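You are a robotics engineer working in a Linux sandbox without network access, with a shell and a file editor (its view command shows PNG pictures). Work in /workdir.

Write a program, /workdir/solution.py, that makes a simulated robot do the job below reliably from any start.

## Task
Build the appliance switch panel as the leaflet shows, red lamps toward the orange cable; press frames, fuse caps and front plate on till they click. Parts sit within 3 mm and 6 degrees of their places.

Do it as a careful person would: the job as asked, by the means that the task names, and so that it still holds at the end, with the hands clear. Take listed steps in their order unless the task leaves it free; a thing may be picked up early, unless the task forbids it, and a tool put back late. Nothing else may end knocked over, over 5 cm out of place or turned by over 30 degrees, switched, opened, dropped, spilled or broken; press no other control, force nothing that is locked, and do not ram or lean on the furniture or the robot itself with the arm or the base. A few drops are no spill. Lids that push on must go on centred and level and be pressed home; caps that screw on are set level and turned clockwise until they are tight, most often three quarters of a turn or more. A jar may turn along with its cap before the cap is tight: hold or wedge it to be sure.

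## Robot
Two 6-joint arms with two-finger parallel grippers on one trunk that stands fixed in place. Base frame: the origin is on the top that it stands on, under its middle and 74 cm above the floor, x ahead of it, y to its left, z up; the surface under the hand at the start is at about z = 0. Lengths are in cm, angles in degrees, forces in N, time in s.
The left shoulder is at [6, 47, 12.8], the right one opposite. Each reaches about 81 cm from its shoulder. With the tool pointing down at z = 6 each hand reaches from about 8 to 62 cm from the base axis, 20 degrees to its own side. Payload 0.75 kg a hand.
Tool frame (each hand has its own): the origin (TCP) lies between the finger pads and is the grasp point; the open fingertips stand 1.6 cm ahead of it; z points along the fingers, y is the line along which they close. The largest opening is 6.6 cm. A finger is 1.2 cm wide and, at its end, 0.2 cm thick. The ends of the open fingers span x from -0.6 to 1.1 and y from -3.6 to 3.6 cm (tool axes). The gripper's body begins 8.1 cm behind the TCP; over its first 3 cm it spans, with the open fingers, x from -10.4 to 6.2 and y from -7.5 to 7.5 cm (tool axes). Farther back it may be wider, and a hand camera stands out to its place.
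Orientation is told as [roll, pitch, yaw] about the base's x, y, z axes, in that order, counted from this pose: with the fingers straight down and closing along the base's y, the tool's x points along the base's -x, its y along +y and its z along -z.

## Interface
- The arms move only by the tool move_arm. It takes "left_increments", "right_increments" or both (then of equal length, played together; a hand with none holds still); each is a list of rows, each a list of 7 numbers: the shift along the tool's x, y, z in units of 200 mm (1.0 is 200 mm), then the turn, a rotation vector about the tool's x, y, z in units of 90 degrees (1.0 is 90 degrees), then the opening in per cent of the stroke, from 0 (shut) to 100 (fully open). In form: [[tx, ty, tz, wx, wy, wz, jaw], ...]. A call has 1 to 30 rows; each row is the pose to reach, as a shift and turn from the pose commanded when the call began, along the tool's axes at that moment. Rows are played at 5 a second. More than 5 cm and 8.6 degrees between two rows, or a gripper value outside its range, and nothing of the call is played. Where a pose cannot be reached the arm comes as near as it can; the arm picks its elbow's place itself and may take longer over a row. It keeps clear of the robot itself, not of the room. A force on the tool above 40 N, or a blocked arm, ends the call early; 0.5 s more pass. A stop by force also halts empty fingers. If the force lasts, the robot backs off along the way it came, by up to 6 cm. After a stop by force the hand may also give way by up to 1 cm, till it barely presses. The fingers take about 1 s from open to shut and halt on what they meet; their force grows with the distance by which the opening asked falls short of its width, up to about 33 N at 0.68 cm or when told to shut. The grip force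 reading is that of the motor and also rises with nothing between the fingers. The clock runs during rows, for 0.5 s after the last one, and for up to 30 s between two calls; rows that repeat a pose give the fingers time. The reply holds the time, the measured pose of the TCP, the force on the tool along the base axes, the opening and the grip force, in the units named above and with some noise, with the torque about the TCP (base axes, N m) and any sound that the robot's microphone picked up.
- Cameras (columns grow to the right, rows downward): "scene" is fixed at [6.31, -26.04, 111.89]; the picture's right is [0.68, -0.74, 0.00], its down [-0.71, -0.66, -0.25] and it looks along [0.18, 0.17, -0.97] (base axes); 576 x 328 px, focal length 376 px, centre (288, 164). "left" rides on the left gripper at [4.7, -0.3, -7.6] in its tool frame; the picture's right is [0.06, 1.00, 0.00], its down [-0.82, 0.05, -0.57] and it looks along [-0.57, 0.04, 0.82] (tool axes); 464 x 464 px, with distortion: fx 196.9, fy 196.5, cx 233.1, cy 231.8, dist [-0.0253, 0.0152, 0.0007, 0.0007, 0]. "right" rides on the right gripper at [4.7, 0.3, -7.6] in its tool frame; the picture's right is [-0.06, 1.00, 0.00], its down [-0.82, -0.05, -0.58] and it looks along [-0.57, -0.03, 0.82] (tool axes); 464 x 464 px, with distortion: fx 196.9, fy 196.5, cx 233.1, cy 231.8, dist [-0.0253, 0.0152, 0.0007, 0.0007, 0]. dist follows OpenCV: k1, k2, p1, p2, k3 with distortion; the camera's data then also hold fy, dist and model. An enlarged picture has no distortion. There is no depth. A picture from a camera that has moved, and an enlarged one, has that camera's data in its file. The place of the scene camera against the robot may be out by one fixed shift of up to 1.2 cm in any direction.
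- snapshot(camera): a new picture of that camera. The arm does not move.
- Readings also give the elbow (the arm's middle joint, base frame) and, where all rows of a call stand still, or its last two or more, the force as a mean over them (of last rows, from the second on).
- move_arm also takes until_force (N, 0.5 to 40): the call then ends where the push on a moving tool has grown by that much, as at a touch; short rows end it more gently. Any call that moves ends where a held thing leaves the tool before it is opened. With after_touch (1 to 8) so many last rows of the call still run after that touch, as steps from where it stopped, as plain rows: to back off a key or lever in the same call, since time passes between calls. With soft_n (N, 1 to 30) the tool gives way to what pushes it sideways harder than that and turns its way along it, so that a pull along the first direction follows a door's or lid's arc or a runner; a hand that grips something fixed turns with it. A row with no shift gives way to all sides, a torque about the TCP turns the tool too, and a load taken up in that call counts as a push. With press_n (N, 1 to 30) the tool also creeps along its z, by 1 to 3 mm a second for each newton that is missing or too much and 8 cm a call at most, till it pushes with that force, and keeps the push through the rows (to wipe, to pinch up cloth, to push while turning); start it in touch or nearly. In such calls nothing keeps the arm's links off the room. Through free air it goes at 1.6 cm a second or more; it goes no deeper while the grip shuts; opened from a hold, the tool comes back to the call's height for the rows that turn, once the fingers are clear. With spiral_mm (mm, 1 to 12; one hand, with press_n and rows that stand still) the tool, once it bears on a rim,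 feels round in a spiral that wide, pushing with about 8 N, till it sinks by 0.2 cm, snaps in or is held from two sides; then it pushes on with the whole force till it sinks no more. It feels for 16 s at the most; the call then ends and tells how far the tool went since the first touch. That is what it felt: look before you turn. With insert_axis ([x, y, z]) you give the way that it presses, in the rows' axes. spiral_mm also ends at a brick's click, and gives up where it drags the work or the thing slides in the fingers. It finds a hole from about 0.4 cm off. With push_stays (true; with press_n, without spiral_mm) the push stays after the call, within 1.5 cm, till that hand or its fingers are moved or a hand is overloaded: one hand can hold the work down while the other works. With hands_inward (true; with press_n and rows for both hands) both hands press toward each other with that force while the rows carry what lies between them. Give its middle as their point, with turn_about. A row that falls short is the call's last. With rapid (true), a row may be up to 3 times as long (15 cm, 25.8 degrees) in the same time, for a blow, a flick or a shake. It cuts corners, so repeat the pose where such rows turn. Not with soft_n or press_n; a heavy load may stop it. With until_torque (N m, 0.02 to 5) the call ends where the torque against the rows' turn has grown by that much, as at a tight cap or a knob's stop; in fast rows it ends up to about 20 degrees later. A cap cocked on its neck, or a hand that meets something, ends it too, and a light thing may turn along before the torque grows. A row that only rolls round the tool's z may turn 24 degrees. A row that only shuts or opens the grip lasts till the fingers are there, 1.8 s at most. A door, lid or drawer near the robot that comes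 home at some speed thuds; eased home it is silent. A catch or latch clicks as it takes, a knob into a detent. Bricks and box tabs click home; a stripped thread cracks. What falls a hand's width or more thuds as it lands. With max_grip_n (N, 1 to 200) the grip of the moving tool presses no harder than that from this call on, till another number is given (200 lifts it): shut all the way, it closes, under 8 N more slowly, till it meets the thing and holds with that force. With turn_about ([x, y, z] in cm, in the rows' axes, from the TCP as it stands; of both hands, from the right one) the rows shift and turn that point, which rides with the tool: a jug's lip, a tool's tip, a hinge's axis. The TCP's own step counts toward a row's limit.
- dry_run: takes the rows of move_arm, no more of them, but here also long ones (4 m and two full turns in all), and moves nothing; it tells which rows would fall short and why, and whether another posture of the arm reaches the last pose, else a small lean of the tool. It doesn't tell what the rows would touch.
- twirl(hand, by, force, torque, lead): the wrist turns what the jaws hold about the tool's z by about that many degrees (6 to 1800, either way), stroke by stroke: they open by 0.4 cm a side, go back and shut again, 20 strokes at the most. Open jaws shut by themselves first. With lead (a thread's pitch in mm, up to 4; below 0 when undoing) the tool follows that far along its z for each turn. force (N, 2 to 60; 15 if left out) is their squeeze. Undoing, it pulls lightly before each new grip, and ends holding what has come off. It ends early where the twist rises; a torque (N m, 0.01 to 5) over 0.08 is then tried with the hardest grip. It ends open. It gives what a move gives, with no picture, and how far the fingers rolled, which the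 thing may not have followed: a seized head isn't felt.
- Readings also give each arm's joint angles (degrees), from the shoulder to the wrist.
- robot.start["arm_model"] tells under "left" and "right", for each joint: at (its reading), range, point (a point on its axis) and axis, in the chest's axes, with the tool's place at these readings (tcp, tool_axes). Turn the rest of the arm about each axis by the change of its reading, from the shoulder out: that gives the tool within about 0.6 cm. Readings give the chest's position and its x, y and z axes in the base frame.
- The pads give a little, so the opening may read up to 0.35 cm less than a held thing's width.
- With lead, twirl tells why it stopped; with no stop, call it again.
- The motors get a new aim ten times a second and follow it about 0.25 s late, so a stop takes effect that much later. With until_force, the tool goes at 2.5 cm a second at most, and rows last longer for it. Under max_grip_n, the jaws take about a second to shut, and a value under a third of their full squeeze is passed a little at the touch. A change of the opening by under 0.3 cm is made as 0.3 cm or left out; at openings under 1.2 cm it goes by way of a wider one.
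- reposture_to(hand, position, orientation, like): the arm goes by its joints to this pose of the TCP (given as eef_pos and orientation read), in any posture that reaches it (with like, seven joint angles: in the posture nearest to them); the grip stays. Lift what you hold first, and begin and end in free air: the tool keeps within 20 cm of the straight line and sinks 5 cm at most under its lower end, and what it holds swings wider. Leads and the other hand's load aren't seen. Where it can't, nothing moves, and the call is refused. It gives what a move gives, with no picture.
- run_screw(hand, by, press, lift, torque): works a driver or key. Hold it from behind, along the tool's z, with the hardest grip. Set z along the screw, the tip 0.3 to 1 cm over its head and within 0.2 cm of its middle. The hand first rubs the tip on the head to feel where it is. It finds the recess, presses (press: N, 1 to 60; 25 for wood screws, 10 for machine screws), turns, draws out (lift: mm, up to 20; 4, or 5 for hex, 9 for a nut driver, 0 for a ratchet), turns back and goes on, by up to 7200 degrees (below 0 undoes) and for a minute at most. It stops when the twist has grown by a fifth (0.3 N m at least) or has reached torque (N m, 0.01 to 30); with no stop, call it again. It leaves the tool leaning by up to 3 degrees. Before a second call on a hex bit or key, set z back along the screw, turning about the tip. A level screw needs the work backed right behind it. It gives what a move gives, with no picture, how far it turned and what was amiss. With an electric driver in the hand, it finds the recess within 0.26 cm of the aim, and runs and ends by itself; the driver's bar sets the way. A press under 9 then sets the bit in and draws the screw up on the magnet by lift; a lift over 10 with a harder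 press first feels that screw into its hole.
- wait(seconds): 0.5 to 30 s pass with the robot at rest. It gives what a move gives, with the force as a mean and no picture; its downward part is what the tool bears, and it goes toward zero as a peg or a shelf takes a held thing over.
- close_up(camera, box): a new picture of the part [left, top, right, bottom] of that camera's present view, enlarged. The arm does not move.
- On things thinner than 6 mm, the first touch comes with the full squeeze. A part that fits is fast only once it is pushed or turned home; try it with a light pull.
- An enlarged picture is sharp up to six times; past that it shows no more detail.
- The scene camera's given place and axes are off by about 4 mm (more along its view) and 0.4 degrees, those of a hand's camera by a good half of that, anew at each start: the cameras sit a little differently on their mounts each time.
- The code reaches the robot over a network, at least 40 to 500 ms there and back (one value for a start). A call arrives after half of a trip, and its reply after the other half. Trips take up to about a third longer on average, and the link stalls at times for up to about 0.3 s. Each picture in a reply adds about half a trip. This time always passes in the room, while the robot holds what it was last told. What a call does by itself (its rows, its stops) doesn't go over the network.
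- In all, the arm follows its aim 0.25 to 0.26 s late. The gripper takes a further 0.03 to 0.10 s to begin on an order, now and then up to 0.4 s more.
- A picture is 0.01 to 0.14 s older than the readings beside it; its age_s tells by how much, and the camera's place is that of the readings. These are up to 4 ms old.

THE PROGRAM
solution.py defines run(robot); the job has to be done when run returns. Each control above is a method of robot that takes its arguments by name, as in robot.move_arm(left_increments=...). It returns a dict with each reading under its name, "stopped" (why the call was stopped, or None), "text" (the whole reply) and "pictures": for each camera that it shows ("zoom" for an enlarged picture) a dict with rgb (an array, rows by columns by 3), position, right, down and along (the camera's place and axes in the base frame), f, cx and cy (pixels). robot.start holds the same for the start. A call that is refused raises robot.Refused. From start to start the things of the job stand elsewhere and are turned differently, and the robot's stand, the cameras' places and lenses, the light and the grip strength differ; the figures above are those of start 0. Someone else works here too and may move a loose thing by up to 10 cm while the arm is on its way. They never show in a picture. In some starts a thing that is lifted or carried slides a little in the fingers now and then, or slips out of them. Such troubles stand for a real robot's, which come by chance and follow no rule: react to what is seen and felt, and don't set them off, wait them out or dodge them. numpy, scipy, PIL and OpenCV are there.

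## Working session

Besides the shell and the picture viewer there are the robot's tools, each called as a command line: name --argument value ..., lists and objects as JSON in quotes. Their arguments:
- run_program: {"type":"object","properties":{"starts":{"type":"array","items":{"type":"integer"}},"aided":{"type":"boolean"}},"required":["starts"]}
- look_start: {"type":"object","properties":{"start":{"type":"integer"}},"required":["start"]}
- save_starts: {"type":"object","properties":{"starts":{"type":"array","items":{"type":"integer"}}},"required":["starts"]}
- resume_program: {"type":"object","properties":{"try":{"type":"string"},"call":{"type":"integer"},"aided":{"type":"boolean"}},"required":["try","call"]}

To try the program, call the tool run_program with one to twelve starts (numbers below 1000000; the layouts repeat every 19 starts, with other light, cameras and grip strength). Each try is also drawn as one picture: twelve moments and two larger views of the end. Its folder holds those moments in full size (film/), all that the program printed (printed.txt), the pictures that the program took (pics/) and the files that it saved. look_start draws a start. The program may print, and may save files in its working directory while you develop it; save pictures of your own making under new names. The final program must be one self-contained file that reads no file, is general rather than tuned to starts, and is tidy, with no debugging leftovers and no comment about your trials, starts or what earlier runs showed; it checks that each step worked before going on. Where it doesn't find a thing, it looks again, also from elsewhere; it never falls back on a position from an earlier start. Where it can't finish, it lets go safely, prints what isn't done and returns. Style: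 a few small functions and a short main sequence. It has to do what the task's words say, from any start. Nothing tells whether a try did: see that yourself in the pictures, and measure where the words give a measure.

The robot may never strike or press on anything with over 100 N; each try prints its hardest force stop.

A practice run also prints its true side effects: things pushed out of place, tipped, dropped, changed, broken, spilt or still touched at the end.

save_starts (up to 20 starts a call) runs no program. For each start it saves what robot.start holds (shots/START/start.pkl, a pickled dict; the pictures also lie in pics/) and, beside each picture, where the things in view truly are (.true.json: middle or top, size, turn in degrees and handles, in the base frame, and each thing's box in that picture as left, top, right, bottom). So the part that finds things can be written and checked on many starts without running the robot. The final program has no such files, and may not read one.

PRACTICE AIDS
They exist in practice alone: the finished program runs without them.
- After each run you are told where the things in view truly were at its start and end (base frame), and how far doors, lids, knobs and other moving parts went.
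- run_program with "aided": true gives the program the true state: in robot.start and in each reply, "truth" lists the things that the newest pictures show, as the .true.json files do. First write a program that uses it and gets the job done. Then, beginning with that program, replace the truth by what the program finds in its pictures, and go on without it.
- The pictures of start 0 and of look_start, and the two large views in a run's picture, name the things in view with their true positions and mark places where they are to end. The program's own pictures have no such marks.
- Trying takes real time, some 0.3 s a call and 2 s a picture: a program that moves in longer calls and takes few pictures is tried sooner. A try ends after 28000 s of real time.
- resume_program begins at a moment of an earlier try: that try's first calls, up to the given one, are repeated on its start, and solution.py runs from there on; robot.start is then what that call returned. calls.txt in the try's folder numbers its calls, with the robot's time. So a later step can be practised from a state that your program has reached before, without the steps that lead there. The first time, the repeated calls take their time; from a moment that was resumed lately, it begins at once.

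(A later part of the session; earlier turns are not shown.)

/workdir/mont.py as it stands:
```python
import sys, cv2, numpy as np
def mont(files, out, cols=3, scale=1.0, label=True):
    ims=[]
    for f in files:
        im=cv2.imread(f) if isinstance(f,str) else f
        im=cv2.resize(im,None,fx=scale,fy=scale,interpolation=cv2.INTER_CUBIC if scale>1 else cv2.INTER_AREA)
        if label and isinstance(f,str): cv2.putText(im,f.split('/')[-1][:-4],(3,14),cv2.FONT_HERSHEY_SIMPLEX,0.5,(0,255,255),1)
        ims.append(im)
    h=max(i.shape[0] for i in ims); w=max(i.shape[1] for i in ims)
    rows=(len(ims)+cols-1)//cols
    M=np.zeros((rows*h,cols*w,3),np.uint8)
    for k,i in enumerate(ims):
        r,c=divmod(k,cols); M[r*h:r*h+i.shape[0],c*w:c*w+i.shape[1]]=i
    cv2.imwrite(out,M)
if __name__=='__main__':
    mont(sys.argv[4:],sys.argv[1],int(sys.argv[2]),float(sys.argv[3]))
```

```bash
cd /workdir && cat src/f_world.py src/g_grips.py src/h_plan.py
```

```text
# ---------------------------------------------------------------- what lies where

BOX_HEIGHT = 6.65
BENCH = [block((-60, 60), 160, (-9, -6.65), "any"), block((-14, 18), 88, (-6.65, -5.45), "wood"),
         Solid([(18.6 + x + 0.79 * z, y, z - 6.65) for x in (-1.2, 9) for y in (-22, 22) for z in (0, 28)], "any")]
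GROUNDS = (0, 1, len(BENCH))  # the solids of a scene on which loose parts lie: table, board and the box's base
ON_BASE = [rod([(radius, 0), (radius, height)], "finger", x, y) for x, y, radius, height in
           ((0, 0, 6, 3), (0, 0, 3, 110), (6, 47, 11.3, 3), (6, 47, 8, 18), (6, -47, 11.3, 3), (6, -47, 8, 18))]
TILES = [(x, y * side) for side in (1, -1) for x, y in ((39, 39), (19, 39), (19, 13), (39, 13))]
FRINGE = [(x, y * side) for side in (1, -1) for x, y in ((29, 26), (10, 24), (30, 58), (47, 26), (26, 2))]
BOX_VIEWS = ((0, 0, 25), (-90, 20, 25), (0, 30, 25), (90, 10, 25), (0, 0, 16))
DOUBTS = np.r_[5, 5, .2, 10, np.tile([2, .7, .7, 3, 1.5, 4, .2, .2, .2, .25, .25, .25], 2)]


def levelled(pose):
    return shift(*pose[:2, 3], BOX_HEIGHT) @ turn(z=heading(pose))


class Part:
    def __init__(self, kind, pose):
        self.kind, self.pose, self.seated, self.colour = kind, pose, False, None

    @property
    def middle(self):
        return apply(self.pose, self.kind.middle)


class World:
    """The two hands, the box and the parts that have been found."""

    def __init__(self, robot):
        self.hands = [Hand(robot, "left"), Hand(robot, "right")]
        self.box, self.parts, self.stands = Part(KINDS["box"], shift(33, 0, BOX_HEIGHT)), [], []
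        self.bench, self.box_seen = self.box.pose, False
        self.busy, self.failures, self.hint = self.hands[0], [], None

    def panel(self):
        """The box and the parts that sit in it, as one shape."""
        return BOX + [solid for part in self.parts if part.seated
                      for solid in moved(part.kind.shape, inv(self.box.pose) @ part.pose)]

    def scene(self, but=()):
        return (placed(BENCH, self.bench) + placed(BOX, self.box.pose) + placed(ON_BASE, np.eye(4)) +
                [item for part in self.parts if part not in but for item in placed(part.kind.shape, part.pose)])

    def levels(self, picture):
        """A function that tells how high the bench or the panel is where a pixel shows it."""
        eye, scene = picture.pose[:3, 3], self.scene([part for part in self.parts if not part.seated])
        def level(pixel):
            ray = picture.rays([pixel])
            return eye[2] + ray[0, 2] * min(cast(scene, eye, ray)[0][0], 200)
        return level

    def failed_at(self, kind, point):
        """The hands and grips with which a part at about this point could not be taken."""
        return [(hand, grip) for other, at, hand, grip in self.failures if other is kind and norm(at - point) < 1]

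    def use(self, hand):
        """Parks the other hand, out of this one's way."""
        for other in self.hands:
            park = shift(28, 42 * other.side, 25) @ DOWN
            if other is not hand and norm(other.pose[:3, 3] - park[:3, 3]) > 4:
                self.busy = other
                other.travel(park, 22)
        self.busy = hand or self.busy
        return hand

    def nearest_hand(self, point):
        return min(self.hands, key=lambda hand: norm(hand.shoulder - point))

    def find_box(self):
        kind = self.box.kind
        for x, y in [(33, 0)] + TILES:
            hand = self.use(self.nearest_hand((x, y, 0)))
            hand.travel(hand.viewpoint((x, y, 5), 38), 22)
            picture = hand.look((x, y, 5), 22)
            spotter = Spotter(picture, kind, norm(picture.pose[:3, 3] - (x, y, 5)))
            for _, pose in spotter.best(lambda pixel: BOX_HEIGHT - 5.45, lambda pixel: True, 4)[:1]:
                fits = [Fit([picture], self.panel(), pose @ turn(z=yaw), hand.fingers() + hand.carried(),
                            (2, 2, 2, 5, 5, 5), 1.5) for yaw in (0, 90, 180, 270)]
                fit = max(fits, key=lambda fit: fit.share + picture.most("orange", apply(fit.pose, CABLE), 0.6))
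                note("box", [round(f.share, 2) for f in fits], [picture.most("orange", apply(f.pose, CABLE), 0.6) for f in fits])
                if fit.share > 0.45:
                    return self.move_box(levelled(fit.pose))
        raise Stuck("the switch box was not found")

    def calibrate(self):
        """Learns each arm's joint offsets, camera mount and colour cast from views of the box and of the fingers."""
        start, sights = self.box.pose, []
        for hand in self.hands:
            self.use(hand)
            seen = 0
            for yaw, lean, distance in BOX_VIEWS + BOX_VIEWS:
                hand.jaw = STROKE if distance > 20 else 4
                hand.travel(hand.viewpoint(self.box.pose[:3, 3], distance, yaw, lean), 18 if seen > 2 else 22)
                picture = hand.look(self.box.pose[:3, 3], 11 if seen else 14)
                guess = self.box.pose if seen else Spotter(picture, self.box.kind, distance).polish(self.box.pose)[1]
                for reach in (3, 0.6):
                    fit = Fit([picture], BOX, guess, hand.fingers(), (3, 3, 2, 5, 5, 5), reach)
                    guess = fit.pose
                note("calibrate", hand.name, yaw, lean, distance, round(fit.share, 2))
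                if fit.share > 0.6:
                    sights.append((hand, hand.joints, inv(picture.pose) @ fit.pose))
                    rim = np.median(picture.colours(picture.project(apply(fit.pose, RIM))), 0)
                    seen += 1
                    hand.white = hand.white * (rim / rim.mean()) ** (1 / seen)
                    note("white", hand.white, rim)
                if distance < 20:
                    picture = hand.look(hand.pose[:3, 3], 4)
                    fit = Fit([picture], fingers(hand.opening), hand.pose, (), (.3,) * 6, 0.5)
                    note("fingers", round(fit.share, 2), untwist(inv(hand.pose) @ fit.pose))
                    sights += [(hand, None, inv(picture.pose) @ fit.pose @ shift(x=.06))] * int(fit.share > 0.65)
                self.adjust(start, sights)
                if seen >= len(BOX_VIEWS):
                    break
            if seen < 3:
                raise Stuck("the box could not be measured")

    def adjust(self, start, sights):
        def misses(values):
            self.box.pose = self.bench = start @ shift(*values[:3]) @ turn(z=values[3])
            for hand, own in zip(self.hands, values[4:].reshape(2, 12)):
                hand.offsets, hand.mount = own[:6], hand.nominal @ twist(own[6:])
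            return np.concatenate([values / DOUBTS] + [
                untwist(hand.mount @ seen) / (.04, .04, .05, .5, .5, .5) if joints is None else
                untwist(inv(self.box.pose) @ hand.pose_at(joints) @ hand.mount @ seen) / (.03, .03, .04, .12, .12, .08)
                for hand, joints, seen in sights])
        misses(least_squares(misses, np.zeros(28), loss="soft_l1", f_scale=2, x_scale=DOUBTS, xtol=1e-4).x)

    def track_box(self, hand, loose=()):
        """Measures the box with the parts in it anew: it stands loose, and the arm's errors change with its posture."""
        shape, others = self.panel(), hand.fingers() + hand.carried()
        others += [item for part in loose for item in placed(part.kind.shape, part.pose)]
        pictures, guess = [], levelled(self.box.pose)
        for radius, reach in ((8, 0.6), (16, 1.5)):
            pictures.insert(0, hand.look(apply(hand.pose, (0, 0, 4)), radius))
            near, far = (Fit(pictures, shape, guess, others, (.5, .5, .15, .15, .15, 1.5), r) for r in (0, reach))
            fit = far if far.share > near.share + 0.02 else near
            if fit.share > 0.45 and fit.count > 600:
                break
        note("panel", [round(f.share, 2) for f in (near, far)], fit.count, untwist(inv(self.box.pose) @ fit.pose), picture=pictures[0], items=[("box", fit.pose)] + [(p.kind.name, fit.pose @ inv(self.box.pose) @ p.pose) for p in self.parts if p.seated], fingers=(hand.opening, hand.pose))
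        self.box_seen = False
        if fit.share > 0.35:
            self.move_box(fit.pose)

    def move_box(self, pose):
        change, self.box_seen = pose @ inv(self.box.pose), True
        for part in [part for part in self.parts if part.seated] + [self.box]:
            part.pose = change @ part.pose

    def recognise(self, hand, kind, guess, but=(), margin=1.0):
        """Looks closely for a part near a guess; returns its pose and how well it agrees with the picture."""
        middle = apply(guess, kind.middle)
        picture = hand.look(middle, 1.3 * kind.radius + margin)
        spotter = Spotter(picture, kind, norm(middle - picture.pose[:3, 3]))
        near = picture.project(middle), spotter.size * (0.6 + margin / kind.radius)
        options = [(0, guess), spotter.polish(guess)] + spotter.best(
            self.levels(picture), lambda pixel: norm(pixel - near[0]) < near[1], 4)[:2]
        others, results = self.scene(but) + hand.fingers(), []
        for _, pose in options:
            upright = kind.period == 1 and pose[2, 2] > 0.9
            spread = (.6, .6, .15, 1, 1, .1) if upright else (.6, .6, .6, 6, 6, 6)
            fit = Fit([picture], kind.shape, pose, others, spread, 0.15 * kind.radius)
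            paints = max(spotter.score(fit.pose), (fit.share - 0.1) * kind.large)
            results.append(((paints + fit.share) / 2 - max(0.45 - fit.share, 0), fit.pose))
        quality, pose = max(results, key=lambda result: result[0])
        note("recognise", kind.name, apply(pose, kind.middle), round(angle(pose[:3, 2], (0, 0, 1))), round(heading(pose)), f"{quality:.2f} {quality:.2f}", picture=picture, guess=guess, found=pose, kind=kind.name, fingers=(hand.opening, hand.pose))
        return kind.nearest(pose, guess), quality, picture

    def taken(self, kind, point):
        """Whether a known part is at a point, so that no part of this kind can be."""
        def inside(part):
            low, high = part.kind.corners.min(0) - (0.3, 0.3, 3), part.kind.corners.max(0) + 0.3
            local = apply(inv(part.pose), point)
            twin = part.kind is kind and norm(point - part.middle) < 0.7 * kind.radius
            return twin or np.all((local > low) & (local < high))
        return any(inside(part) for part in self.parts)

    def missing(self):
        families = [part.kind.family for part in self.parts]
        return [kind for kind in KINDS.values() if families.count(kind.family) < KIT.get(kind.family, 0)]

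    def worth_a_look(self, kind, point):
        """Whether a missing part of this kind could be at a point, within reach."""
        return (kind in self.missing() and 0 < point[0] < 58 and abs(point[1]) < 68 and
                not self.taken(kind, point) and len(self.failed_at(kind, point)) < 3)

    def scan(self, hand, point, radius, sure):
        """Adds the missing parts that the hand sees, with more than some sureness, within a radius of a point."""
        picture = hand.look(point, radius)
        eye = picture.pose[:3, 3]
        note("scan", point, picture=picture, fingers=(hand.opening, hand.pose))
        for kind in self.missing():
            scene, tried = self.scene() + hand.fingers(), []

            def free(pixel):
                return cast(scene, eye, picture.rays([pixel]))[1][0] in GROUNDS

            for score, guess in Spotter(picture, kind, norm(eye - point)).best(self.levels(picture), free, 10):
                middle = apply(guess, kind.middle)
                if (score < sure - 0.08 or not self.worth_a_look(kind, middle) or
                        any(norm(middle - other) < 0.7 * kind.radius for other in tried)):
                    continue
                tried.append(middle)
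                pose, quality, _ = self.recognise(hand, kind, guess)
                if quality > sure and not self.taken(kind, apply(pose, kind.middle)):
                    self.parts.append(Part(kind, pose))
                    self.stands += [(pose[:2, 3], kind.radius + 1)] * (kind.stand > 0)

    def survey(self, sure=0.6):
        """Looks at one place after another until no part is missing."""
        places = TILES + FRINGE
        if self.hint is not None:
            places = [self.hint] + sorted(places, key=lambda place: norm(place - self.hint))
        for x, y in places:
            if not self.missing():
                break
            hand = self.use(self.nearest_hand((x, y, 0)))
            hand.jaw = STROKE
            hand.travel(hand.viewpoint((x, y, 2), 38), 22)
            self.scan(hand, np.array((x, y, 2)), 16.5, sure)

    def lose(self, part, near):
        """Gives up the place of a part; it will be looked for near a point first."""
        self.parts.remove(part)
        self.hint = near[:2]


KIT = {"plate": 1, "frame": 2, "blue switch": 1, "green switch": 1, "yellow switch": 1, "fuse module": 4,
       "black switch": 1, "cap": 4, "fuse": 4}
# ---------------------------------------------------------------- where the gripper fits

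FINGER_DOTS = np.array([(x, y, 1.6 - back) for back in (0, .3, .6, 1, 1.4, 1.9, 2.5, 3.2, 4.1, 5.5, 7.5)
                        for x in np.linspace(-.3 - .33 * back, .85 + .2 * back, 4)
                        for y in (.02 * back, .2 + .42 * back)])
BODY_DOTS = np.array([(x, y, -8.1) for x in np.linspace(-10.4, 6.2, 10) for y in np.linspace(-7.5, 7.5, 9)] +
                     [(x, y, z) for x in (-10.4, 0, 6.2) for y in (-7.5, 0, 7.5) for z in (-11, -16)] +
                     [(x, y, -7) for x in (3.5, 6.2) for y in (-1.5, 1.5)])


class Grip:
    """A way to hold a part: the tool's pose in the part's frame, and the width between the fingers."""

    def __init__(self, point, yaw, tilt, width, cost=0.0):
        lift = 0.55 * abs(np.sin(np.radians(tilt)))
        self.pose = shift(*point) @ shift(z=lift) @ turn(z=yaw) @ turn(y=tilt) @ DOWN @ shift(*-TIP)
        self.yaw, self.tilt, self.width, self.cost = yaw, tilt, width, cost


def grips(spots, yaws, width, tilts, cost=0.0):
    return [Grip(spot, yaw, tilt, width, cost + (tilt / 20) ** 2) for spot in spots for yaw in yaws
            for tilt in range(tilts[0], tilts[1] + 1, 6)]


ALONG, ACROSS, ROUND = (-90, 90), (0, 180), range(0, 360, 15)
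MODULES = [name for name in KINDS if name.endswith(("switch", "module"))]
MODULE_GRIPS = grips([(0, 0, 2.62)], ALONG, 3.17, (-54, 54)) + grips([(0, 0, 2.62)], ACROSS, 2.0, (-54, 54), 1)
RAILS = [(x, y) for x in (-2.455, 2.455) for y in (-1.27, 1.27)]
FRAME_GRIPS = [grip for z, cost in ((-.2, 0), (.15, 3)) for grip in grips([(0, 0, z)], ALONG, 5.7, (-36, 36), cost) +
               grips([(x, y, z) for x, y in RAILS], ALONG, .79, (-30, 30), cost + 1.5)]
GRIPS = {"frame": FRAME_GRIPS,
         "plate": grips([(0, y, .75) for y in (-1.27, 1.27)], ALONG, 2.6, (-36, 36)),
         "cap": grips([(0, 0, .6)], ROUND, 1.56, (-54, 0)),
         "fuse": grips([(0, 0, 1.75)], ROUND, .6, (-54, 0)),
         **dict.fromkeys(MODULES, MODULE_GRIPS)}
BODY_GRIPS = [Grip((0, 0, 0.55), yaw, tilt, width) for yaws, width in ((ALONG, 3.95), (ACROSS, 2.16))
              for yaw in yaws for tilt in range(-180, 180, 10) if abs(tilt) >= 60]


class Room:
    """Measures how clear of a scene the gripper is."""

    def __init__(self, scene):
        planes = [solid.planes @ inv(pose) for solid, pose in scene]
        self.starts = np.cumsum([0] + [len(p) for p in planes[:-1]])
        self.planes = np.concatenate(planes).astype(np.float32)

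    def depth(self, points):
        """About how far each point is outside the scene."""
        heights = self.planes[:, :3] @ np.float32(points).T + self.planes[:, 3:]
        return np.maximum.reduceat(heights, self.starts).min(0)

    def gap(self, pose, opening):
        """What is left of the gripper's clearance after a margin that grows toward the wrist."""
        side = FINGER_DOTS + (0, opening / 2, 0)
        dots = np.r_[side, side * (1, -1, 1), BODY_DOTS]
        return (self.depth(apply(pose, dots)) - 0.07 * (1.6 - dots[:, 2])).min()
# ---------------------------------------------------------------- choosing how to move a part

SPOTS = [(x, y) for x in (13, 24, 28, 32, 36, 40, 44) for y in range(-44, 45, 4)]
RING = np.array([(r * np.cos(a), r * np.sin(a), 0) for r in (0.3, 0.65, 1) for a in np.arange(16) * np.pi / 8])
RELAY_COST = 3.0


class Seat:
    """A place in the box. On its way down a part first meets something at the height entry above it, and it is
    let go at the height drop. If it has to click, spread tells how far apart the fingers are that press it."""

    def __init__(self, family, place, entry, drop=0.0, spread=None, colour=None):
        self.kind, self.pose, self.colour = KINDS[family], shift(*place), colour
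        self.entry, self.drop, self.spread = entry, drop, spread
        self.name = f"{colour or ''} {family} at x {place[0]}, y {place[1]} in the box".strip()

    def fits(self, part):
        return not part.seated and part.kind.family == self.kind.family and part.colour in (None, self.colour)


class Move:
    """One pick and place. Its target is in the box's frame if it is the seat, else in the base frame."""

    def __init__(self, cost, hand, grip, target, final):
        self.cost, self.hand, self.grip, self.target, self.final = cost, hand, grip, target, final


class Planner:
    """Finds the easiest way of a part to its seat, if need be by way of a free spot where it is gripped anew."""

    def __init__(self, world, part):
        self.world, self.part, self.kind = world, part, part.kind
        self.room, self.known = Room(world.scene([part])), {}

    def strain(self, hand, grip, pose, play):
        """The cost of a grip on the part at a pose, with the fingers some play wider; infinite if it cannot be had."""
        tool = pose @ grip.pose
        key = hand.name, grip.width + play, np.rint(20 * tool).astype(int).tobytes()
            left = min(hand.room(p) for p in (tool, shift(z=4) @ tool, tool @ shift(z=-4)))
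            gap = self.room.gap(tool, min(grip.width + play, STROKE)) if left > 3 else 0
            self.known[key] = 10 / left + 0.05 / gap if gap > 0.05 else np.inf

    def picks(self, grips):
        """The grips that can be had where the part lies, with their costs; those that were tried before cost more."""
        options = [(self.strain(hand, grip, self.part.pose, 1.2), hand, grip)
                   for hand in self.world.hands for grip in grips]
        failed = [(hand, grip.yaw) for hand, grip in self.world.failed_at(self.kind, self.part.middle)]
        return [(cost + grip.cost / 4 + failed.count((hand, grip.yaw)), hand, grip)
                for cost, hand, grip in options if cost < np.inf]

    def insertions(self, seat):
        box, play = shift(z=seat.drop) @ self.world.box.pose, 0.1 if seat.drop > 1 else 0.5
        moves = [Move(grip.cost + self.strain(hand, grip, box @ target, play), hand, grip, target, True)
                 for hand in self.world.hands for grip in GRIPS[self.kind.family]
                 for target in seat.kind.alike(seat.pose, 15)]
        return sorted((move for move in moves if move.cost < np.inf), key=lambda move: move.cost)

    def free_spots(self):
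        """Level places on the board or the table with nothing on them."""
        ring = RING * (self.kind.radius + 0.8)
        for x, y in SPOTS:
            for level in (0, 1.2):
                if (self.room.depth(ring + (x, y, level + 0.7)).min() > 0.5 and
                        self.room.depth(ring + (x, y, level - 0.3)).max() < 0 and
                        all(norm(at - (x, y)) > radius + self.kind.radius for at, radius in self.world.stands)):
                    yield shift(x, y, level)

    def relays(self, picks, rests, onward):
        """Moves that set the part down elsewhere in one of some rests, with the cost of the onward moves from there."""
        picks = sorted(picks, key=lambda pick: pick[0])[:24]
        ways = [(0.02 * (norm(spot[:3, 3] - self.part.middle) + norm(spot[:3, 3] - self.world.box.middle)), spot)
                for spot in self.free_spots()]
        good = 0
        for way, spot in sorted(ways, key=lambda item: item[0]):
            if good > 30 or not picks:
                return
            for pose in [spot @ turn(z=yaw) @ rest for yaw in range(0, 360, 30) for rest in rests]:
                cost, hand, grip = min(((cost + self.strain(hand, grip, pose, 1.2), hand, grip)
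                                        for cost, hand, grip in picks), key=lambda pick: pick[0])
                if cost < np.inf:
                    later = min([move.cost + self.strain(move.hand, move.grip, pose, 1.2) for move in onward] + [40])
                    good += later < 40
                    yield Move(RELAY_COST + cost + way + later, hand, grip, pose, False)

    def best(self, seat):
        family = self.kind.family
        picks, insertions = self.picks(GRIPS[family]), self.insertions(seat)
        if not insertions:
            return None
        costs = {(hand, grip): cost for cost, hand, grip in picks}
        moves = [Move(move.cost + costs[move.hand, move.grip], move.hand, move.grip, move.target, True)
                 for move in insertions if (move.hand, move.grip) in costs]
        if family != "fuse" and min([move.cost for move in moves] + [np.inf]) > insertions[0].cost + RELAY_COST + 1:
            moves += self.relays(picks, UPRIGHT, insertions[:6])
        if not moves and family in MODULES:
            slanted = [Move(0, hand, grip, None, False) for hand in self.world.hands for grip in GRIPS[family]
                       if abs(grip.tilt) == 48]
            moves += self.relays(self.picks(BODY_GRIPS), self.kind.rests[1:], slanted)
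        return min(moves, key=lambda move: move.cost, default=None)
```

```bash
cd /workdir && cat src/i_job.py src/j_main.py; cat harness.py
```

```text
# ---------------------------------------------------------------- handling the parts

class Load:
    """A part between the fingers, its pose in the tool's frame, and where it was taken from."""

    def __init__(self, hand, part, grip):
        x, _, z = apply(inv(hand.pose) @ part.pose @ grip.pose, TIP) - TIP
        self.hand, self.part, self.grip, self.pose = hand, part, grip, shift(x, 0, z) @ inv(grip.pose)
        self.origin, self.origin_kind = part.pose, part.kind
        self.measure(fresh=True)
        part.kind = KINDS[part.kind.family]

    def measure(self, fresh=False):
        """Sees where the part is in the fingers. One picture cannot tell how far off a small part is, so its height
        is trusted while it still stands where it was gripped, and later it is taken to slide down or to swing."""
        hand, kind, pose = self.hand, self.part.kind, self.hand.pose @ self.pose
        picture = hand.look(apply(pose, kind.middle), max(1.1 * kind.radius + 0.4, 2.5))
        pads = hand.pose @ shift(*TIP) @ turn(y=np.degrees(np.arctan2(-hand.pose[2, 0], -hand.pose[2, 2])))
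        shape, small, thin = moved(kind.shape, inv(pads) @ pose), kind.period == 1, kind.family == "fuse"

        def fitted(play, swing, reach, starts=(0,)):
            return max((Fit([picture], shape, pads @ turn(y=start), hand.fingers(), (*play, .4, swing, .4), reach,
                            3 if thin else 5) for start in starts), key=lambda fit: fit.share)

        if fresh:
            fit = fitted((.05, .05, .005), 0.3, 0) if thin else fitted((.15, .05, .005), 0.3, 0.3)
        else:
            fit = fitted((.005, .05, .15), 5, 0.4, (0, -8, 8)) if thin else fitted((.005, .05, .3), 1, 0.8)
        firm = fit
        if not (small and fresh):
            starts = (0,) if fit.share > (0.5 if thin else 0.33) else (0, -15, 15, -30, 30, -45, 45)
            loose = fitted((.005, .05, .3) if small else (.6, .1, .6), 8, 0.8, starts)
            fit = loose if loose.share > fit.share + (0.25 if kind.name == "cap" else 0.15) else fit
        self.pose = inv(hand.pose) @ fit.pose @ inv(pads) @ pose
        note("held", round(firm.share, 2), untwist(inv(pads) @ firm.pose), round(fit.share, 2), untwist(inv(pads) @ fit.pose), "LOOSE" * (fit is not firm), picture=picture, found=hand.pose @ self.pose, kind=kind.name, fingers=(hand.opening, hand.pose), before=pose)

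    def tool_for(self, pose, height=0.0):
        return shift(z=height) @ pose @ inv(self.pose)

    def above(self, pose):
        return (self.hand.pose @ self.pose)[2, 3] - pose[2, 3]


def fuse_colour(picture, part):
    toward = picture.pose[:3, 3] - part.middle
    side = toward - part.pose[:3, 2] * (toward @ part.pose[:3, 2])
    red = picture.most("red", apply(part.pose, (0, 0, 1.6)) + 0.3 * side / norm(side), 0.12)
    note("colour", red)
    return "red" if red > 0.35 else "brown"


def approach(world, hand, part, grip, seat):
    """Puts the open fingers round a part, looking twice on the way; says whether the plan for it still holds."""
    hand.jaw = min(grip.width + 1.4, STROKE)
    hand.travel(part.pose @ grip.pose @ shift(z=-5))
    pose, quality, picture = world.recognise(hand, part.kind, part.pose, [part])
    if quality < 0.45:
        world.lose(part, part.middle)
        raise Mishap("it is not where it was seen")
    change, part.pose = untwist(inv(part.pose) @ pose), pose
    if seat.colour:
        part.colour = fuse_colour(picture, part)
    if norm(change[:3]) > 1.5 or norm(change[3:]) > 12 or not seat.fits(part):
        return False
    hand.settle(part.pose @ grip.pose @ shift(z=-1.6), within=0.2)
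    pose, quality, _ = world.recognise(hand, part.kind, part.pose, [part], 0.3)
    if quality > 0.5:
        change, part.pose = untwist(inv(part.pose) @ pose), pose
        if norm(change[:3]) > 0.6:
            raise Mishap("it has moved")
    hand.settle(part.pose @ grip.pose)
    if norm(hand.miss(part.pose @ grip.pose)) > 0.5:
        note("miss", hand.miss(part.pose @ grip.pose))
        raise Mishap("the fingers do not get round it")
    return True


def lift(hand, part, grip):
    hand.set_jaw(0)
    note("shut", hand.opening, hand.miss(part.pose @ grip.pose))
    if abs(hand.opening - grip.width + 0.1) > 0.35:
        hand.set_jaw(grip.width + 1.4)
        raise Mishap("the fingers did not close on it")
    hand.load = Load(hand, part, grip)
    hand.rise(3)
    hand.load.measure()


def let_go(hand, play):
    load, hand.load = hand.load, None
    load.part.pose = hand.pose @ load.pose
    hand.set_jaw(load.grip.width + play)
    hand.rise(4)


def set_down(hand, pose):
    load = hand.load
    hand.travel(load.tool_for(pose, 2.5))
    load.measure()
    hand.settle(load.tool_for(pose, 1.5), load.pose[:3, 3], 0.15)
    hand.follow(hand.line(load.tool_for(pose, -0.15)))
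    let_go(hand, 1.2)
    load.part.pose = pose


def aim_at(world, hand, target, height, within):
    """Brings the held part to a height over its seat, after a new look at both."""
    load = hand.load
    load.measure()
    world.track_box(hand)
    if not world.box_seen:
        raise Mishap("the box is not where it was")
    pose = world.box.pose @ target
    hand.settle(load.tool_for(pose, height), load.pose[:3, 3], within, 6)
    note("over", untwist(inv(pose) @ hand.pose @ load.pose), force(hand))
    return pose


def enter(world, hand, seat, target):
    """Lowers the held part into its seat, feeling for the way in if it catches. As that may swing a fuse in the
    fingers, a fuse is first lifted and aimed anew a few times."""
    load, thin = hand.load, seat.kind.name == "fuse"
    for feel in [False] * 4 * thin + [True] * 3:
        pose, foot = aim_at(world, hand, target, seat.entry + 0.3, 0.06 if thin else 0.08), load.pose[:3, 3]
        hand.follow([hand.trim(load.tool_for(pose, seat.entry - 0.6), foot, FINE_JOINTS)])
        note("peck", hand.miss(load.tool_for(pose), foot), force(hand))
        if load.above(pose) < seat.entry - 0.3:
            hand.follow(hand.line(load.tool_for(pose, seat.drop - 0.15)))
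            note("down", hand.miss(load.tool_for(pose), foot), force(hand))
        if feel and load.above(pose) > seat.drop + 0.33:
            hand.feel_in(0.25 if thin else 0.4)
            note("felt", hand.miss(load.tool_for(pose), foot), force(hand))
            load.measure()
            world.track_box(hand)
            pose = world.box.pose @ target
            note("seen", hand.miss(load.tool_for(pose), foot))
        aside = norm(hand.miss(load.tool_for(pose), load.pose[:3, 3])[:2])
        if hand.clicked or (load.above(pose) < seat.drop + (0.6 if thin else 0.4) and aside < 0.45):
            return
        hand.rise(seat.entry + 1.2 - load.above(pose))
        hand.renew_aim()
    raise Mishap("it does not go in")


def cover(world, hand, seat, target):
    """Lowers the plate over the caps, as far as the fingers in its windows allow."""
    aim_at(world, hand, target, seat.entry + 0.3, 0.08)
    pose, load = aim_at(world, hand, target, seat.drop + 0.3, 0.06), hand.load
    hand.settle(load.tool_for(pose, seat.drop), load.pose[:3, 3], 0.06)
    note("cover", untwist(inv(pose) @ hand.pose @ load.pose), force(hand))


def locate(world, hand, part, target):
    """Looks for a part at its seat and round it; returns how well it was seen and how far it is from the seat."""
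    world.track_box(hand, [part])
    pose, others = world.box.pose @ target, world.scene([part]) + hand.fingers()
    picture = hand.look(apply(pose, part.kind.middle), 1.1 * part.kind.radius + 0.8)
    home, away = (Fit([picture], part.kind.shape, pose, others, spread, reach)
                  for spread, reach in (((.1, .1, .1, 1.5, 1.5, 1.5), 0.2), ((.6, .6, .8, 6, 6, 6), 1.5)))
    fit = away if away.share > home.share + 0.08 else home
    part.pose = fit.pose
    note("seated", part.kind.name, home.share, untwist(inv(pose) @ home.pose), away.share, untwist(inv(pose) @ away.pose), "AWAY" * (fit is away), picture=picture, found=fit.pose, kind=part.kind.name, fingers=(hand.opening, hand.pose))
    note("   truth", apply(pose, part.kind.middle), truth(hand, apply(pose, part.kind.middle), 2))
    off = untwist(inv(pose) @ fit.pose)
    return fit.share, norm(off[:2]) < 0.35 and off[2] < 0.5 and norm(off[3:5]) < 6


def lies_in(world, hand, part, target):
    """Whether a part lies in its seat; where the first look leaves doubt, it is looked at from elsewhere."""
    share, near = locate(world, hand, part, target)
    for yaw in (0, -60 * hand.side):
        if near and share > (0.25 if part.kind.name == "frame" else 0.45):
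            return True
        hand.travel(hand.viewpoint(part.middle, 20, yaw, 20))
        share, near = locate(world, hand, part, target)
    if share < 0.4:
        world.lose(part, part.middle)
    return near and share >= 0.4


def press_home(hand, seat, pose, grip):
    """Presses on the middle of a part with the lowest corner of the fingertips."""
    tilt = grip.tilt or -6
    corner = np.array([0.819 if tilt < 0 else -0.256, 0, 1.6])
    tool = pose @ shift(z=seat.kind.corners[:, 2].max()) @ turn(z=grip.yaw) @ turn(y=tilt) @ DOWN @ shift(*-corner)
    hand.set_jaw(seat.spread)
    if norm(hand.miss(tool, corner)[:2]) > 2.5:
        hand.travel(shift(z=3) @ tool)
    hand.settle(shift(z=0.6) @ tool, corner)
    hand.follow([hand.trim(tool, corner, FINE_JOINTS)])
    note("touch", hand.miss(tool, corner), force(hand))
    hand.press(corner)
    note("click", hand.clicked, hand.miss(tool, corner))
    hand.rise(4)


def install(world, hand, seat, target):
    """Carries the held part to its seat, puts it in, and presses it home if it has to click."""
    part, grip, hand.clicked = hand.load.part, hand.load.grip, False
    hand.travel(hand.load.tool_for(world.box.pose @ target, seat.entry + 1.2))
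    (cover if seat.drop > 1 else enter)(world, hand, seat, target)
    let_go(hand, 0.3 if seat.drop > 1 else 0.7)
    hand.renew_aim()
    for _ in range(4):
        if seat.spread is not None and hand.clicked:
            world.track_box(hand, [part])
            break
        if not lies_in(world, hand, part, target):
            raise Mishap("it does not lie in its seat")
        if seat.spread is None:
            break
        press_home(hand, seat, world.box.pose @ target, grip)
    else:
        raise Mishap("it does not click")
    part.pose, part.seated = world.box.pose @ target, True


def free_hand(world):
    """Lifts the busy hand clear after a mishap and puts back what it still holds."""
    hand, load = world.busy, world.busy.load
    if load and hand.empty():
        hand.load = None
        world.lose(load.part, hand.pose[:3, 3])
    hand.rise(3)
    hand.renew_aim()
    if hand.load:
        set_down(hand, load.origin)
        load.part.kind = load.origin_kind


def choose(world, seat):
    """The nearest part for a seat that a hand can take, and the move to make with it."""
    for sure in (None, 0.52, 0.45):
        if sure:
            world.failures.clear()
            world.survey(sure)
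        for part in sorted(filter(seat.fits, world.parts), key=lambda part: norm(part.middle - world.box.middle)):
            if move := Planner(world, part).best(seat):
                return part, move
    raise Stuck("no part for it could be found and reached")


def carry(world, seat):
    """Makes one move with a part for a seat; says whether the seat is filled by it."""
    part, move = choose(world, seat)
    hand = world.use(move.hand)
    note("PLAN", seat.name, part.middle, move.hand.name, move.grip.tilt, move.grip.width, move.cost, move.final, move.target[:3, 3])
    world.failures.append((part.kind, part.middle, hand, move.grip))
    if approach(world, hand, part, move.grip, seat):
        lift(hand, part, move.grip)
        if move.final:
            install(world, hand, seat, move.target)
        else:
            set_down(hand, move.target)
    world.failures.pop()
    return part.seated


def fill(world, seat):
    """Brings a fitting part to a seat, and starts afresh after each mishap."""
    troubled = False
    for _ in range(14):
        try:
            if troubled:
                free_hand(world)
                if not world.box_seen:
                    world.find_box()
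                world.survey()
                troubled = False
            if carry(world, seat):
                return
        except Mishap as mishap:
            note("MISHAP", mishap)
            troubled = True
    raise Stuck("it failed too often")


SWITCHES, FUSES = ("blue", "green", "black", "yellow"), ("brown", "red", "brown", "red")
LEAFLET = ([Seat("frame", (x, 0, 0), 0.92, spread=4.7) for x in (3, -3)] +
           [Seat(colour + " switch", (3, y, -1.55), 2.15) for colour, y in zip(SWITCHES, SLOTS)] +
           [Seat("fuse module", (-3, y, -1.55), 2.15) for y in SLOTS] +
           [Seat("fuse", (-3, y, 0.9), 1.63, 0.2, colour=colour) for colour, y in zip(FUSES, SLOTS)] +
           [Seat("cap", (-3, y, 2.08), 1.35, spread=0) for y in SLOTS] +
           [Seat("plate", (0, 0, 0), 2.8, 1.5, spread=0)])
# ---------------------------------------------------------------- the job

def get_ready(world):
    """Finds the box, learns the arms' errors on it, and finds the parts."""
    for _ in range(3):
        try:
            world.find_box()
            world.calibrate()
            return world.survey()
        except Mishap:
            free_hand(world)
    raise Stuck("the arms cannot move freely")


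def run(robot):
    world, seats = World(robot), list(LEAFLET)
    try:
        get_ready(world)
        while seats:
            fill(world, seats[0])
            seats.pop(0)
        print("The panel is built.")
    except (Stuck, Mishap, robot.Refused) as trouble:
        print(f"Stopped because {trouble}. Not done:", "; ".join(seat.name for seat in seats))
        with suppress(Mishap, robot.Refused):
            free_hand(world)
    with suppress(Mishap, robot.Refused):
        world.use(None)
import sys; sys.path.insert(0,'/workdir')
import os; os.environ['OMP_NUM_THREADS']='1'; os.environ['OPENBLAS_NUM_THREADS']='1'
from dev import *
g=load(); globals().update({k:v for k,v in g.items() if k[0]!='_'}); cv2.setNumThreads(1)
import traceback
RESUME=open('/workdir/resume.txt').read().split()
def run(robot):
    try:
        if RESUME: w,first=restore(g,robot,'/workdir/runs/'+RESUME[0])
        else:
            w,first=World(Spy(robot)),0; w.find_box(); w.calibrate(); w.survey(); note('missing',[k.name for k in w.missing()])
        if os.path.exists('/workdir/hook.py'): exec(open('/workdir/hook.py').read(),dict(g,g=g,w=w))
        try:
            for k in range(first,len(LEAFLET)):
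                save(w,f's{k}',k); fill(w,LEAFLET[k])
            save(w,'end',len(LEAFLET)); note('DONE')
        except Stuck as e:
            note('STUCK',LEAFLET[k].name,e); free_hand(w)
        w.use(None)
    except Exception:
        note('CRASH',traceback.format_exc()); print('crash',traceback.format_exc()[-200:])
```

```bash
cd /workdir && grep -n "yellow" runs/030_start48/log.txt | cut -c1-260 | head -60; cat nv.py
```

```text
32:recognise yellow switch [15.51 30.11  1.38] 92 -122 0.74 0.74 #8
163:PLAN yellow switch at x 3, y -3.81 in the box [15.51 30.11  1.38] left 120 3.95 4.75 False [24.   20.    2.28]
164:recognise yellow switch [15.6  30.15  1.28] 86 -122 0.78 0.78 #85
165:recognise yellow switch [15.63 30.14  1.29] 87 -122 0.73 0.73 #86
170:PLAN yellow switch at x 3, y -3.81 in the box [22.41 19.08  2.41] right 24 3.17 3.97 True [ 3.   -3.81 -1.55]
171:recognise yellow switch [22.68 19.23  2.23] 86 -60 0.79 0.79 #90
172:recognise yellow switch [22.79 19.23  2.25] 84 -60 0.75 0.75 #91
175:PLAN yellow switch at x 3, y -3.81 in the box [22.79 19.23  2.25] right 24 3.17 5.0 True [ 3.   -3.81 -1.55]
176:recognise yellow switch [22.79 19.46  2.25] 84 -3 -0.30 -0.30 #92
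179:recognise yellow switch [23.26 20.52  2.72] 90 -80 0.80 0.80 #94
180:PLAN yellow switch at x 3, y -3.81 in the box [23.26 20.52  2.72] left 30 3.17 5.95 False [13.  4.  0.]
181:recognise yellow switch [23.33 20.53  2.58] 86 -79 0.75 0.75 #95
182:recognise yellow switch [23.32 20.51  2.54] 83 -79 0.54 0.54 #96
187:PLAN yellow switch at x 3, y -3.81 in the box [13.    4.    1.84] right 0 3.17 0.71 True [ 3.   -3.81 -1.55]
188:recognise yellow switch [12.95  4.13  2.44] 1 -59 0.59 0.59 #100
189:recognise yellow switch [13.05  4.49  1.85] 3 -59 0.71 0.71 #101
191:PLAN yellow switch at x 3, y -3.81 in the box [13.05  4.49  1.85] right -12 3.17 1.58 True [ 3.   -3.81 -1.55]
192:recognise yellow switch [12.92  4.66  1.81] 1 -58 0.63 0.63 #102
193:recognise yellow switch [12.95  4.68  1.92] 1 -58 0.72 0.72 #103
196:PLAN yellow switch at x 3, y -3.81 in the box [12.95  4.68  1.92] right 0 3.17 1.72 True [ 3.   -3.81 -1.55]
197:recognise yellow switch [12.88  4.73  1.91] 1 -61 0.35 0.35 #104
204:recognise yellow switch [11.83  4.09  1.36] 83 122 0.42 0.42 #110
216:recognise yellow switch [12.85  4.52  2.15] 0 -58 0.84 0.84 #120
217:PLAN yellow switch at x 3, y -3.81 in the box [12.85  4.52  2.15] right -6 3.17 2.41 True [ 3.   -3.81 -1.55]
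218:recognise yellow switch [12.85  4.52  2.15] 0 -58 -0.45 -0.45 #121
221:recognise yellow switch [12.84  4.59  2.14] 0 -58 0.84 0.84 #123
222:PLAN yellow switch at x 3, y -3.81 in the box [12.84  4.59  2.14] right 0 3.17 2.73 True [ 3.   -3.81 -1.55]
223:recognise yellow switch [12.84  4.59  2.14] 0 -58 -0.45 -0.45 #124
226:recognise yellow switch [12.82  4.56  2.15] 0 -58 0.84 0.84 #126
227:PLAN yellow switch at x 3, y -3.81 in the box [12.82  4.56  2.15] right -6 3.17 3.49 True [ 3.   -3.81 -1.55]
228:recognise yellow switch [12.82  4.56  2.15] 0 -58 -0.45 -0.45 #127
231:recognise yellow switch [12.84  4.55  2.15] 0 -58 0.84 0.84 #129
232:PLAN yellow switch at x 3, y -3.81 in the box [12.84  4.55  2.15] right 0 3.17 3.73 True [ 3.   -3.81 -1.55]
233:recognise yellow switch [12.84  4.55  2.15] 0 -58 -0.45 -0.45 #130
237:recognise yellow switch [12.88  4.48  2.17] 0 -58 0.84 0.84 #132
238:PLAN yellow switch at x 3, y -3.81 in the box [12.88  4.48  2.17] right -6 3.17 4.4 True [ 3.   -3.81 -1.55]
239:recognise yellow switch [12.88  4.48  2.17] 0 -13 -0.43 -0.43 #133
242:recognise yellow switch [12.87  4.57  2.12] 0 -58 0.83 0.83 #135
243:PLAN yellow switch at x 3, y -3.81 in the box [12.87  4.57  2.12] right 0 3.17 4.73 True [ 3.   -3.81 -1.55]
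244:recognise yellow switch [12.87  4.57  2.12] 0 -58 -0.45 -0.45 #136
246:STUCK yellow switch at x 3, y -3.81 in the box it failed too often
"""dev: python3 nv.py run cols scale n1 n2 ... -> pics/m.png"""
import sys; sys.path.insert(0,'/workdir')
from dev import *
from mont import mont
g=load(); globals().update(g)
run=glob.glob('runs/'+sys.argv[1])[0]; ims=[]
for a in sys.argv[4:]:
    r=run
    if ':' in a: r,a=a.split(':'); r=glob.glob('runs/'+r)[0]
    p,k=getnote(g,r,int(a))
    oth=placed(fingers(k['fingers'][0]),k['fingers'][1]) if 'fingers' in k else []
    items=[(KINDS[k['kind']].shape,k['found'])] if 'found' in k else []
    items+=[(KINDS[n].shape,P) for n,P in k.get('items',[])]
    im=draw(g,p,items,oth,step=8); cv2.putText(im,a,(3,20),0,.7,(0,255,255),2); ims.append(im)
mont(ims,'pics/m.png',int(sys.argv[2]),float(sys.argv[3]))
```

```bash
cd /workdir && awk '/PLAN plate/{f=1} f' runs/030_start51/log.txt | cut -c1-260 | head -80
```

```text
PLAN plate at x 0, y 0 in the box [ 45.25 -32.73   3.87] right -18 2.6 2.25 True [0. 0. 0.]
recognise plate [ 45.25 -32.74   3.83] 0 0 0.63 0.63 #200
recognise plate [ 45.26 -32.94   3.81] 4 0 0.51 0.51 #201
shut 2.54 [-0.23  0.08  0.41]
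held 0.54 [-0.13  0.01  0.    0.5  -0.56 -0.42] 0.74 [ 0.09 -0.01 -0.64  0.35 -6.24 -0.48] LOOSE #202
held 0.54 [-0.   -0.01 -0.01  0.2  -0.    0.05] 0.54 [-0.   -0.01 -0.01  0.2  -0.    0.05]  #203
  [697] move_arm  970.5 | stopped in row 14 (right hand): the held thing left the tool; the commanded pose is now the measured one
MISHAP it slipped out of the fingers
scan [33.73 -0.92  2.  ] #204
scan [26 -2  2] #205
scan [26  2  2] #206
scan [ 39 -13   2] #207
scan [39 13  2] #208
scan [ 19 -13   2] #209
scan [19 13  2] #210
scan [ 29 -26   2] #211
scan [29 26  2] #212
scan [ 47 -26   2] #213
scan [47 26  2] #214
scan [ 10 -24   2] #215
scan [10 24  2] #216
scan [ 39 -39   2] #217
scan [39 39  2] #218
scan [ 19 -39   2] #219
scan [19 39  2] #220
scan [ 30 -58   2] #221
scan [30 58  2] #222
scan [33.73 -0.92  2.  ] #223
scan [26 -2  2] #224
scan [26  2  2] #225
scan [ 39 -13   2] #226
scan [39 13  2] #227
scan [ 19 -13   2] #228
scan [19 13  2] #229
scan [ 29 -26   2] #230
recognise plate [ 34.52 -49.86   3.93] 23 90 0.06 0.06 #231
scan [29 26  2] #232
scan [ 47 -26   2] #233
scan [47 26  2] #234
scan [ 10 -24   2] #235
scan [10 24  2] #236
scan [ 39 -39   2] #237
scan [39 39  2] #238
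scan [ 19 -39   2] #239
scan [19 39  2] #240
scan [ 30 -58   2] #241
scan [30 58  2] #242
scan [33.73 -0.92  2.  ] #243
scan [26 -2  2] #244
scan [26  2  2] #245
recognise plate [35.74  0.17  8.04] 6 -3 0.15 0.15 #246
scan [ 39 -13   2] #247
scan [39 13  2] #248
scan [ 19 -13   2] #249
scan [19 13  2] #250
scan [ 29 -26   2] #251
recognise plate [ 34.14 -49.88   3.5 ] 13 0 0.02 0.02 #252
scan [29 26  2] #253
scan [ 47 -26   2] #254
recognise plate [ 52.25 -49.66   2.67] 3 6 -0.24 -0.24 #255
scan [47 26  2] #256
recognise plate [53.95 50.37  3.71] 4 170 -0.26 -0.26 #257
scan [ 10 -24   2] #258
scan [10 24  2] #259
scan [ 39 -39   2] #260
scan [39 39  2] #261
scan [ 19 -39   2] #262
scan [19 39  2] #263
scan [ 30 -58   2] #264
scan [30 58  2] #265
STUCK plate at x 0, y 0 in the box no part for it could be found and reached
```

View /workdir/runs/030_start51/film.png

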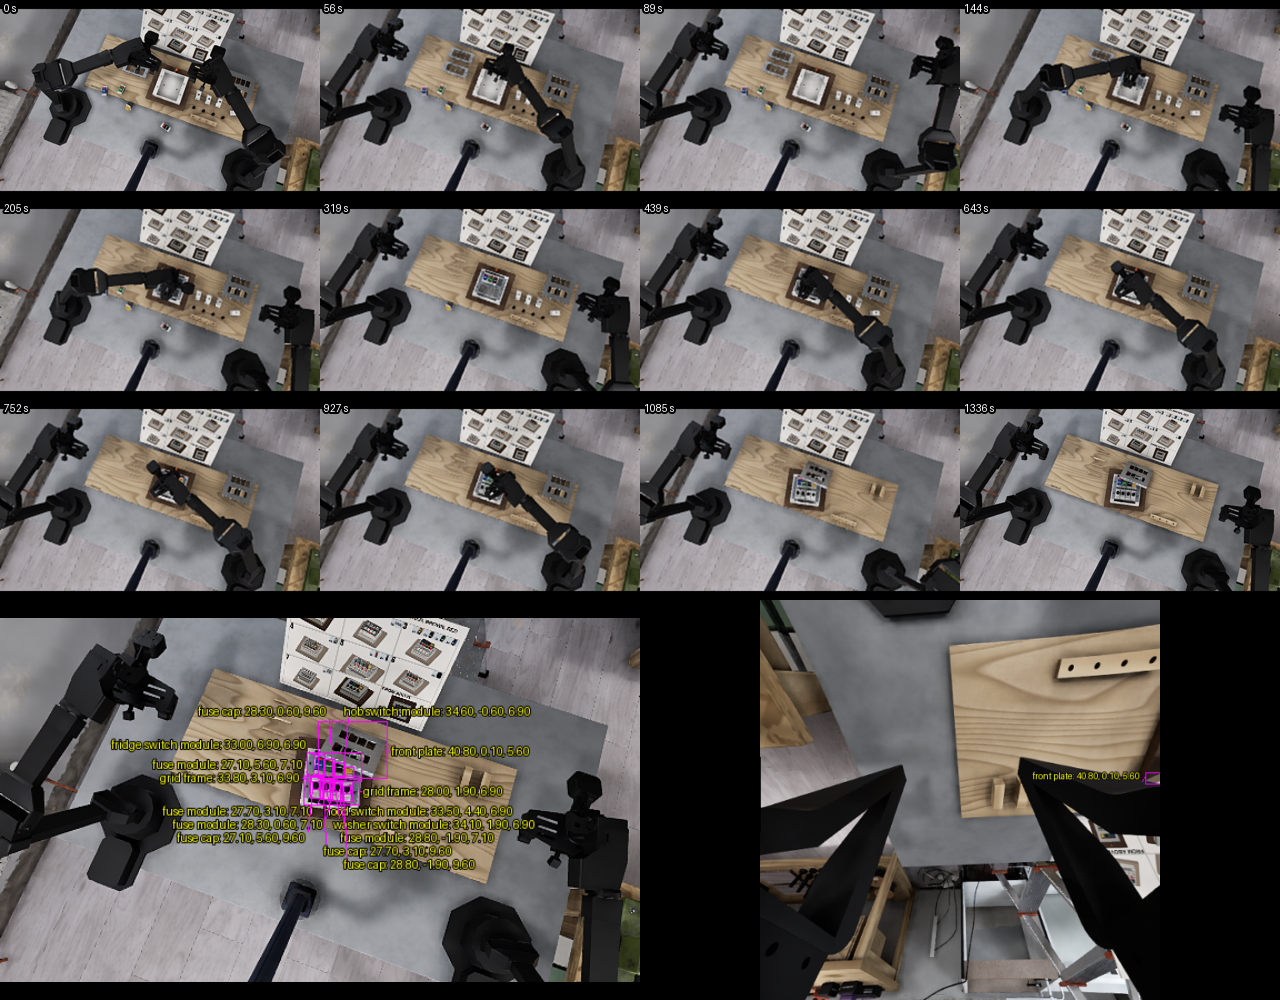

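```bash
cd /workdir && sed -n 160,215p runs/030_start48/log.txt | cut -c1-420; ls runs/030_start51 runs/030_start51/film
```

```text
seated black switch 0.8 [ 0.02 -0.03 -0.   -0.19 -0.07 -0.24] 0.8 [ 0.02 -0.03 -0.   -0.25 -0.07 -0.25]  #84
   truth [36.64 -9.9   7.09] []
saved s5 at call 257 t 416.1 cpu 36
PLAN yellow switch at x 3, y -3.81 in the box [15.51 30.11  1.38] left 120 3.95 4.75 False [24.   20.    2.28]
recognise yellow switch [15.6  30.15  1.28] 86 -122 0.78 0.78 #85
recognise yellow switch [15.63 30.14  1.29] 87 -122 0.73 0.73 #86
shut 3.89 [ 0.05 -0.06  0.14]
held 0.58 [ 0.02 -0.02  0.   -0.09  0.07  0.04] 0.58 [ 0.02 -0.02  0.   -0.09  0.07  0.04]  #87
held 0.58 [ 0.   -0.    0.01 -0.09  0.01  0.02] 0.58 [ 0.   -0.    0.01 -0.09  0.01  0.02]  #88
held 0.57 [-0.    0.02 -0.06  0.16  0.96 -0.09] 0.57 [-0.    0.02 -0.06  0.16  0.96 -0.09]  #89
PLAN yellow switch at x 3, y -3.81 in the box [22.41 19.08  2.41] right 24 3.17 3.97 True [ 3.   -3.81 -1.55]
recognise yellow switch [22.68 19.23  2.23] 86 -60 0.79 0.79 #90
recognise yellow switch [22.79 19.23  2.25] 84 -60 0.75 0.75 #91
shut 0.0 [ 0.02 -0.04 -0.15]
MISHAP the fingers did not close on it
PLAN yellow switch at x 3, y -3.81 in the box [22.79 19.23  2.25] right 24 3.17 5.0 True [ 3.   -3.81 -1.55]
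recognise yellow switch [22.79 19.46  2.25] 84 -3 -0.30 -0.30 #92
MISHAP it is not where it was seen
scan [22.79 19.23  2.  ] #93
recognise yellow switch [23.26 20.52  2.72] 90 -80 0.80 0.80 #94
PLAN yellow switch at x 3, y -3.81 in the box [23.26 20.52  2.72] left 30 3.17 5.95 False [13.  4.  0.]
recognise yellow switch [23.33 20.53  2.58] 86 -79 0.75 0.75 #95
recognise yellow switch [23.32 20.51  2.54] 83 -79 0.54 0.54 #96
shut 3.07 [-0.02  0.06  0.02]
held 0.38 [-0.04 -0.02  0.01  0.36  0.26  0.13] 0.69 [-0.14 -0.02  0.06  0.17 -3.38 -0.32] LOOSE #97
held 0.74 [ 0.    0.01 -0.    0.04 -0.13 -0.4 ] 0.74 [ 0.    0.01 -0.    0.04 -0.13 -0.4 ]  #98
held 0.63 [-0.01  0.   -0.04  0.15 -0.27 -0.04] 0.63 [-0.01  0.   -0.04  0.15 -0.27 -0.04]  #99
PLAN yellow switch at x 3, y -3.81 in the box [13.    4.    1.84] right 0 3.17 0.71 True [ 3.   -3.81 -1.55]
recognise yellow switch [12.95  4.13  2.44] 1 -59 0.59 0.59 #100
recognise yellow switch [13.05  4.49  1.85] 3 -59 0.71 0.71 #101
MISHAP it has moved
PLAN yellow switch at x 3, y -3.81 in the box [13.05  4.49  1.85] right -12 3.17 1.58 True [ 3.   -3.81 -1.55]
recognise yellow switch [12.92  4.66  1.81] 1 -58 0.63 0.63 #102
recognise yellow switch [12.95  4.68  1.92] 1 -58 0.72 0.72 #103
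miss [0.33 0.7  0.62]
MISHAP the fingers do not get round it
PLAN yellow switch at x 3, y -3.81 in the box [12.95  4.68  1.92] right 0 3.17 1.72 True [ 3.   -3.81 -1.55]
recognise yellow switch [12.88  4.73  1.91] 1 -61 0.35 0.35 #104
MISHAP it is not where it was seen
scan [12.95  4.68  2.  ] #105
scan [19 13  2] #106
scan [26  2  2] #107
scan [26 -2  2] #108
scan [ 19 -13   2] #109
recognise yellow switch [11.83  4.09  1.36] 83 122 0.42 0.42 #110
scan [10 24  2] #111
scan [29 26  2] #112
scan [39 13  2] #113
scan [ 10 -24   2] #114
scan [ 39 -13   2] #115
scan [ 29 -26   2] #116
scan [19 39  2] #117
scan [47 26  2] #118
  [407] move_arm  679.5 | right hand out of reach, approached as far as the arm can: row 3 (row 3: joint 2 at its end (1 is at the shoulder); short by 3.9 cm and 5.0 degrees) / stops so far: 1, the hardest at 40 N / stopped in row 3 (right hand): the force on the tool passed its limit 
MISHAP the arm was stopped on its way
scan [12.95  4.68  2.  ] #119
runs/030_start51:
calls.txt
film
film.png
log.txt
notes
pics
printed.txt
raw.txt
s0.pkl
s1.pkl
s10.pkl
s11.pkl
s12.pkl
s13.pkl
s14.pkl
s15.pkl
s16.pkl
s17.pkl
s18.pkl
s2.pkl
s3.pkl
s4.pkl
s5.pkl
s6.pkl
s7.pkl
s8.pkl
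s9.pkl
solution.py

runs/030_start51/film:
00_0s.png
01_56s.png
02_89s.png
03_144s.png
04_205s.png
05_319s.png
06_439s.png
07_643s.png
08_752s.png
09_927s.png
10_1085s.png
11_1336s.png
```

```bash
cd /workdir && python3 nv.py 030_start48 5 0.55 86 89 90 91 92 94 95 96 99 100 101 102 103 104 120 121
```

```text
(no output)
```

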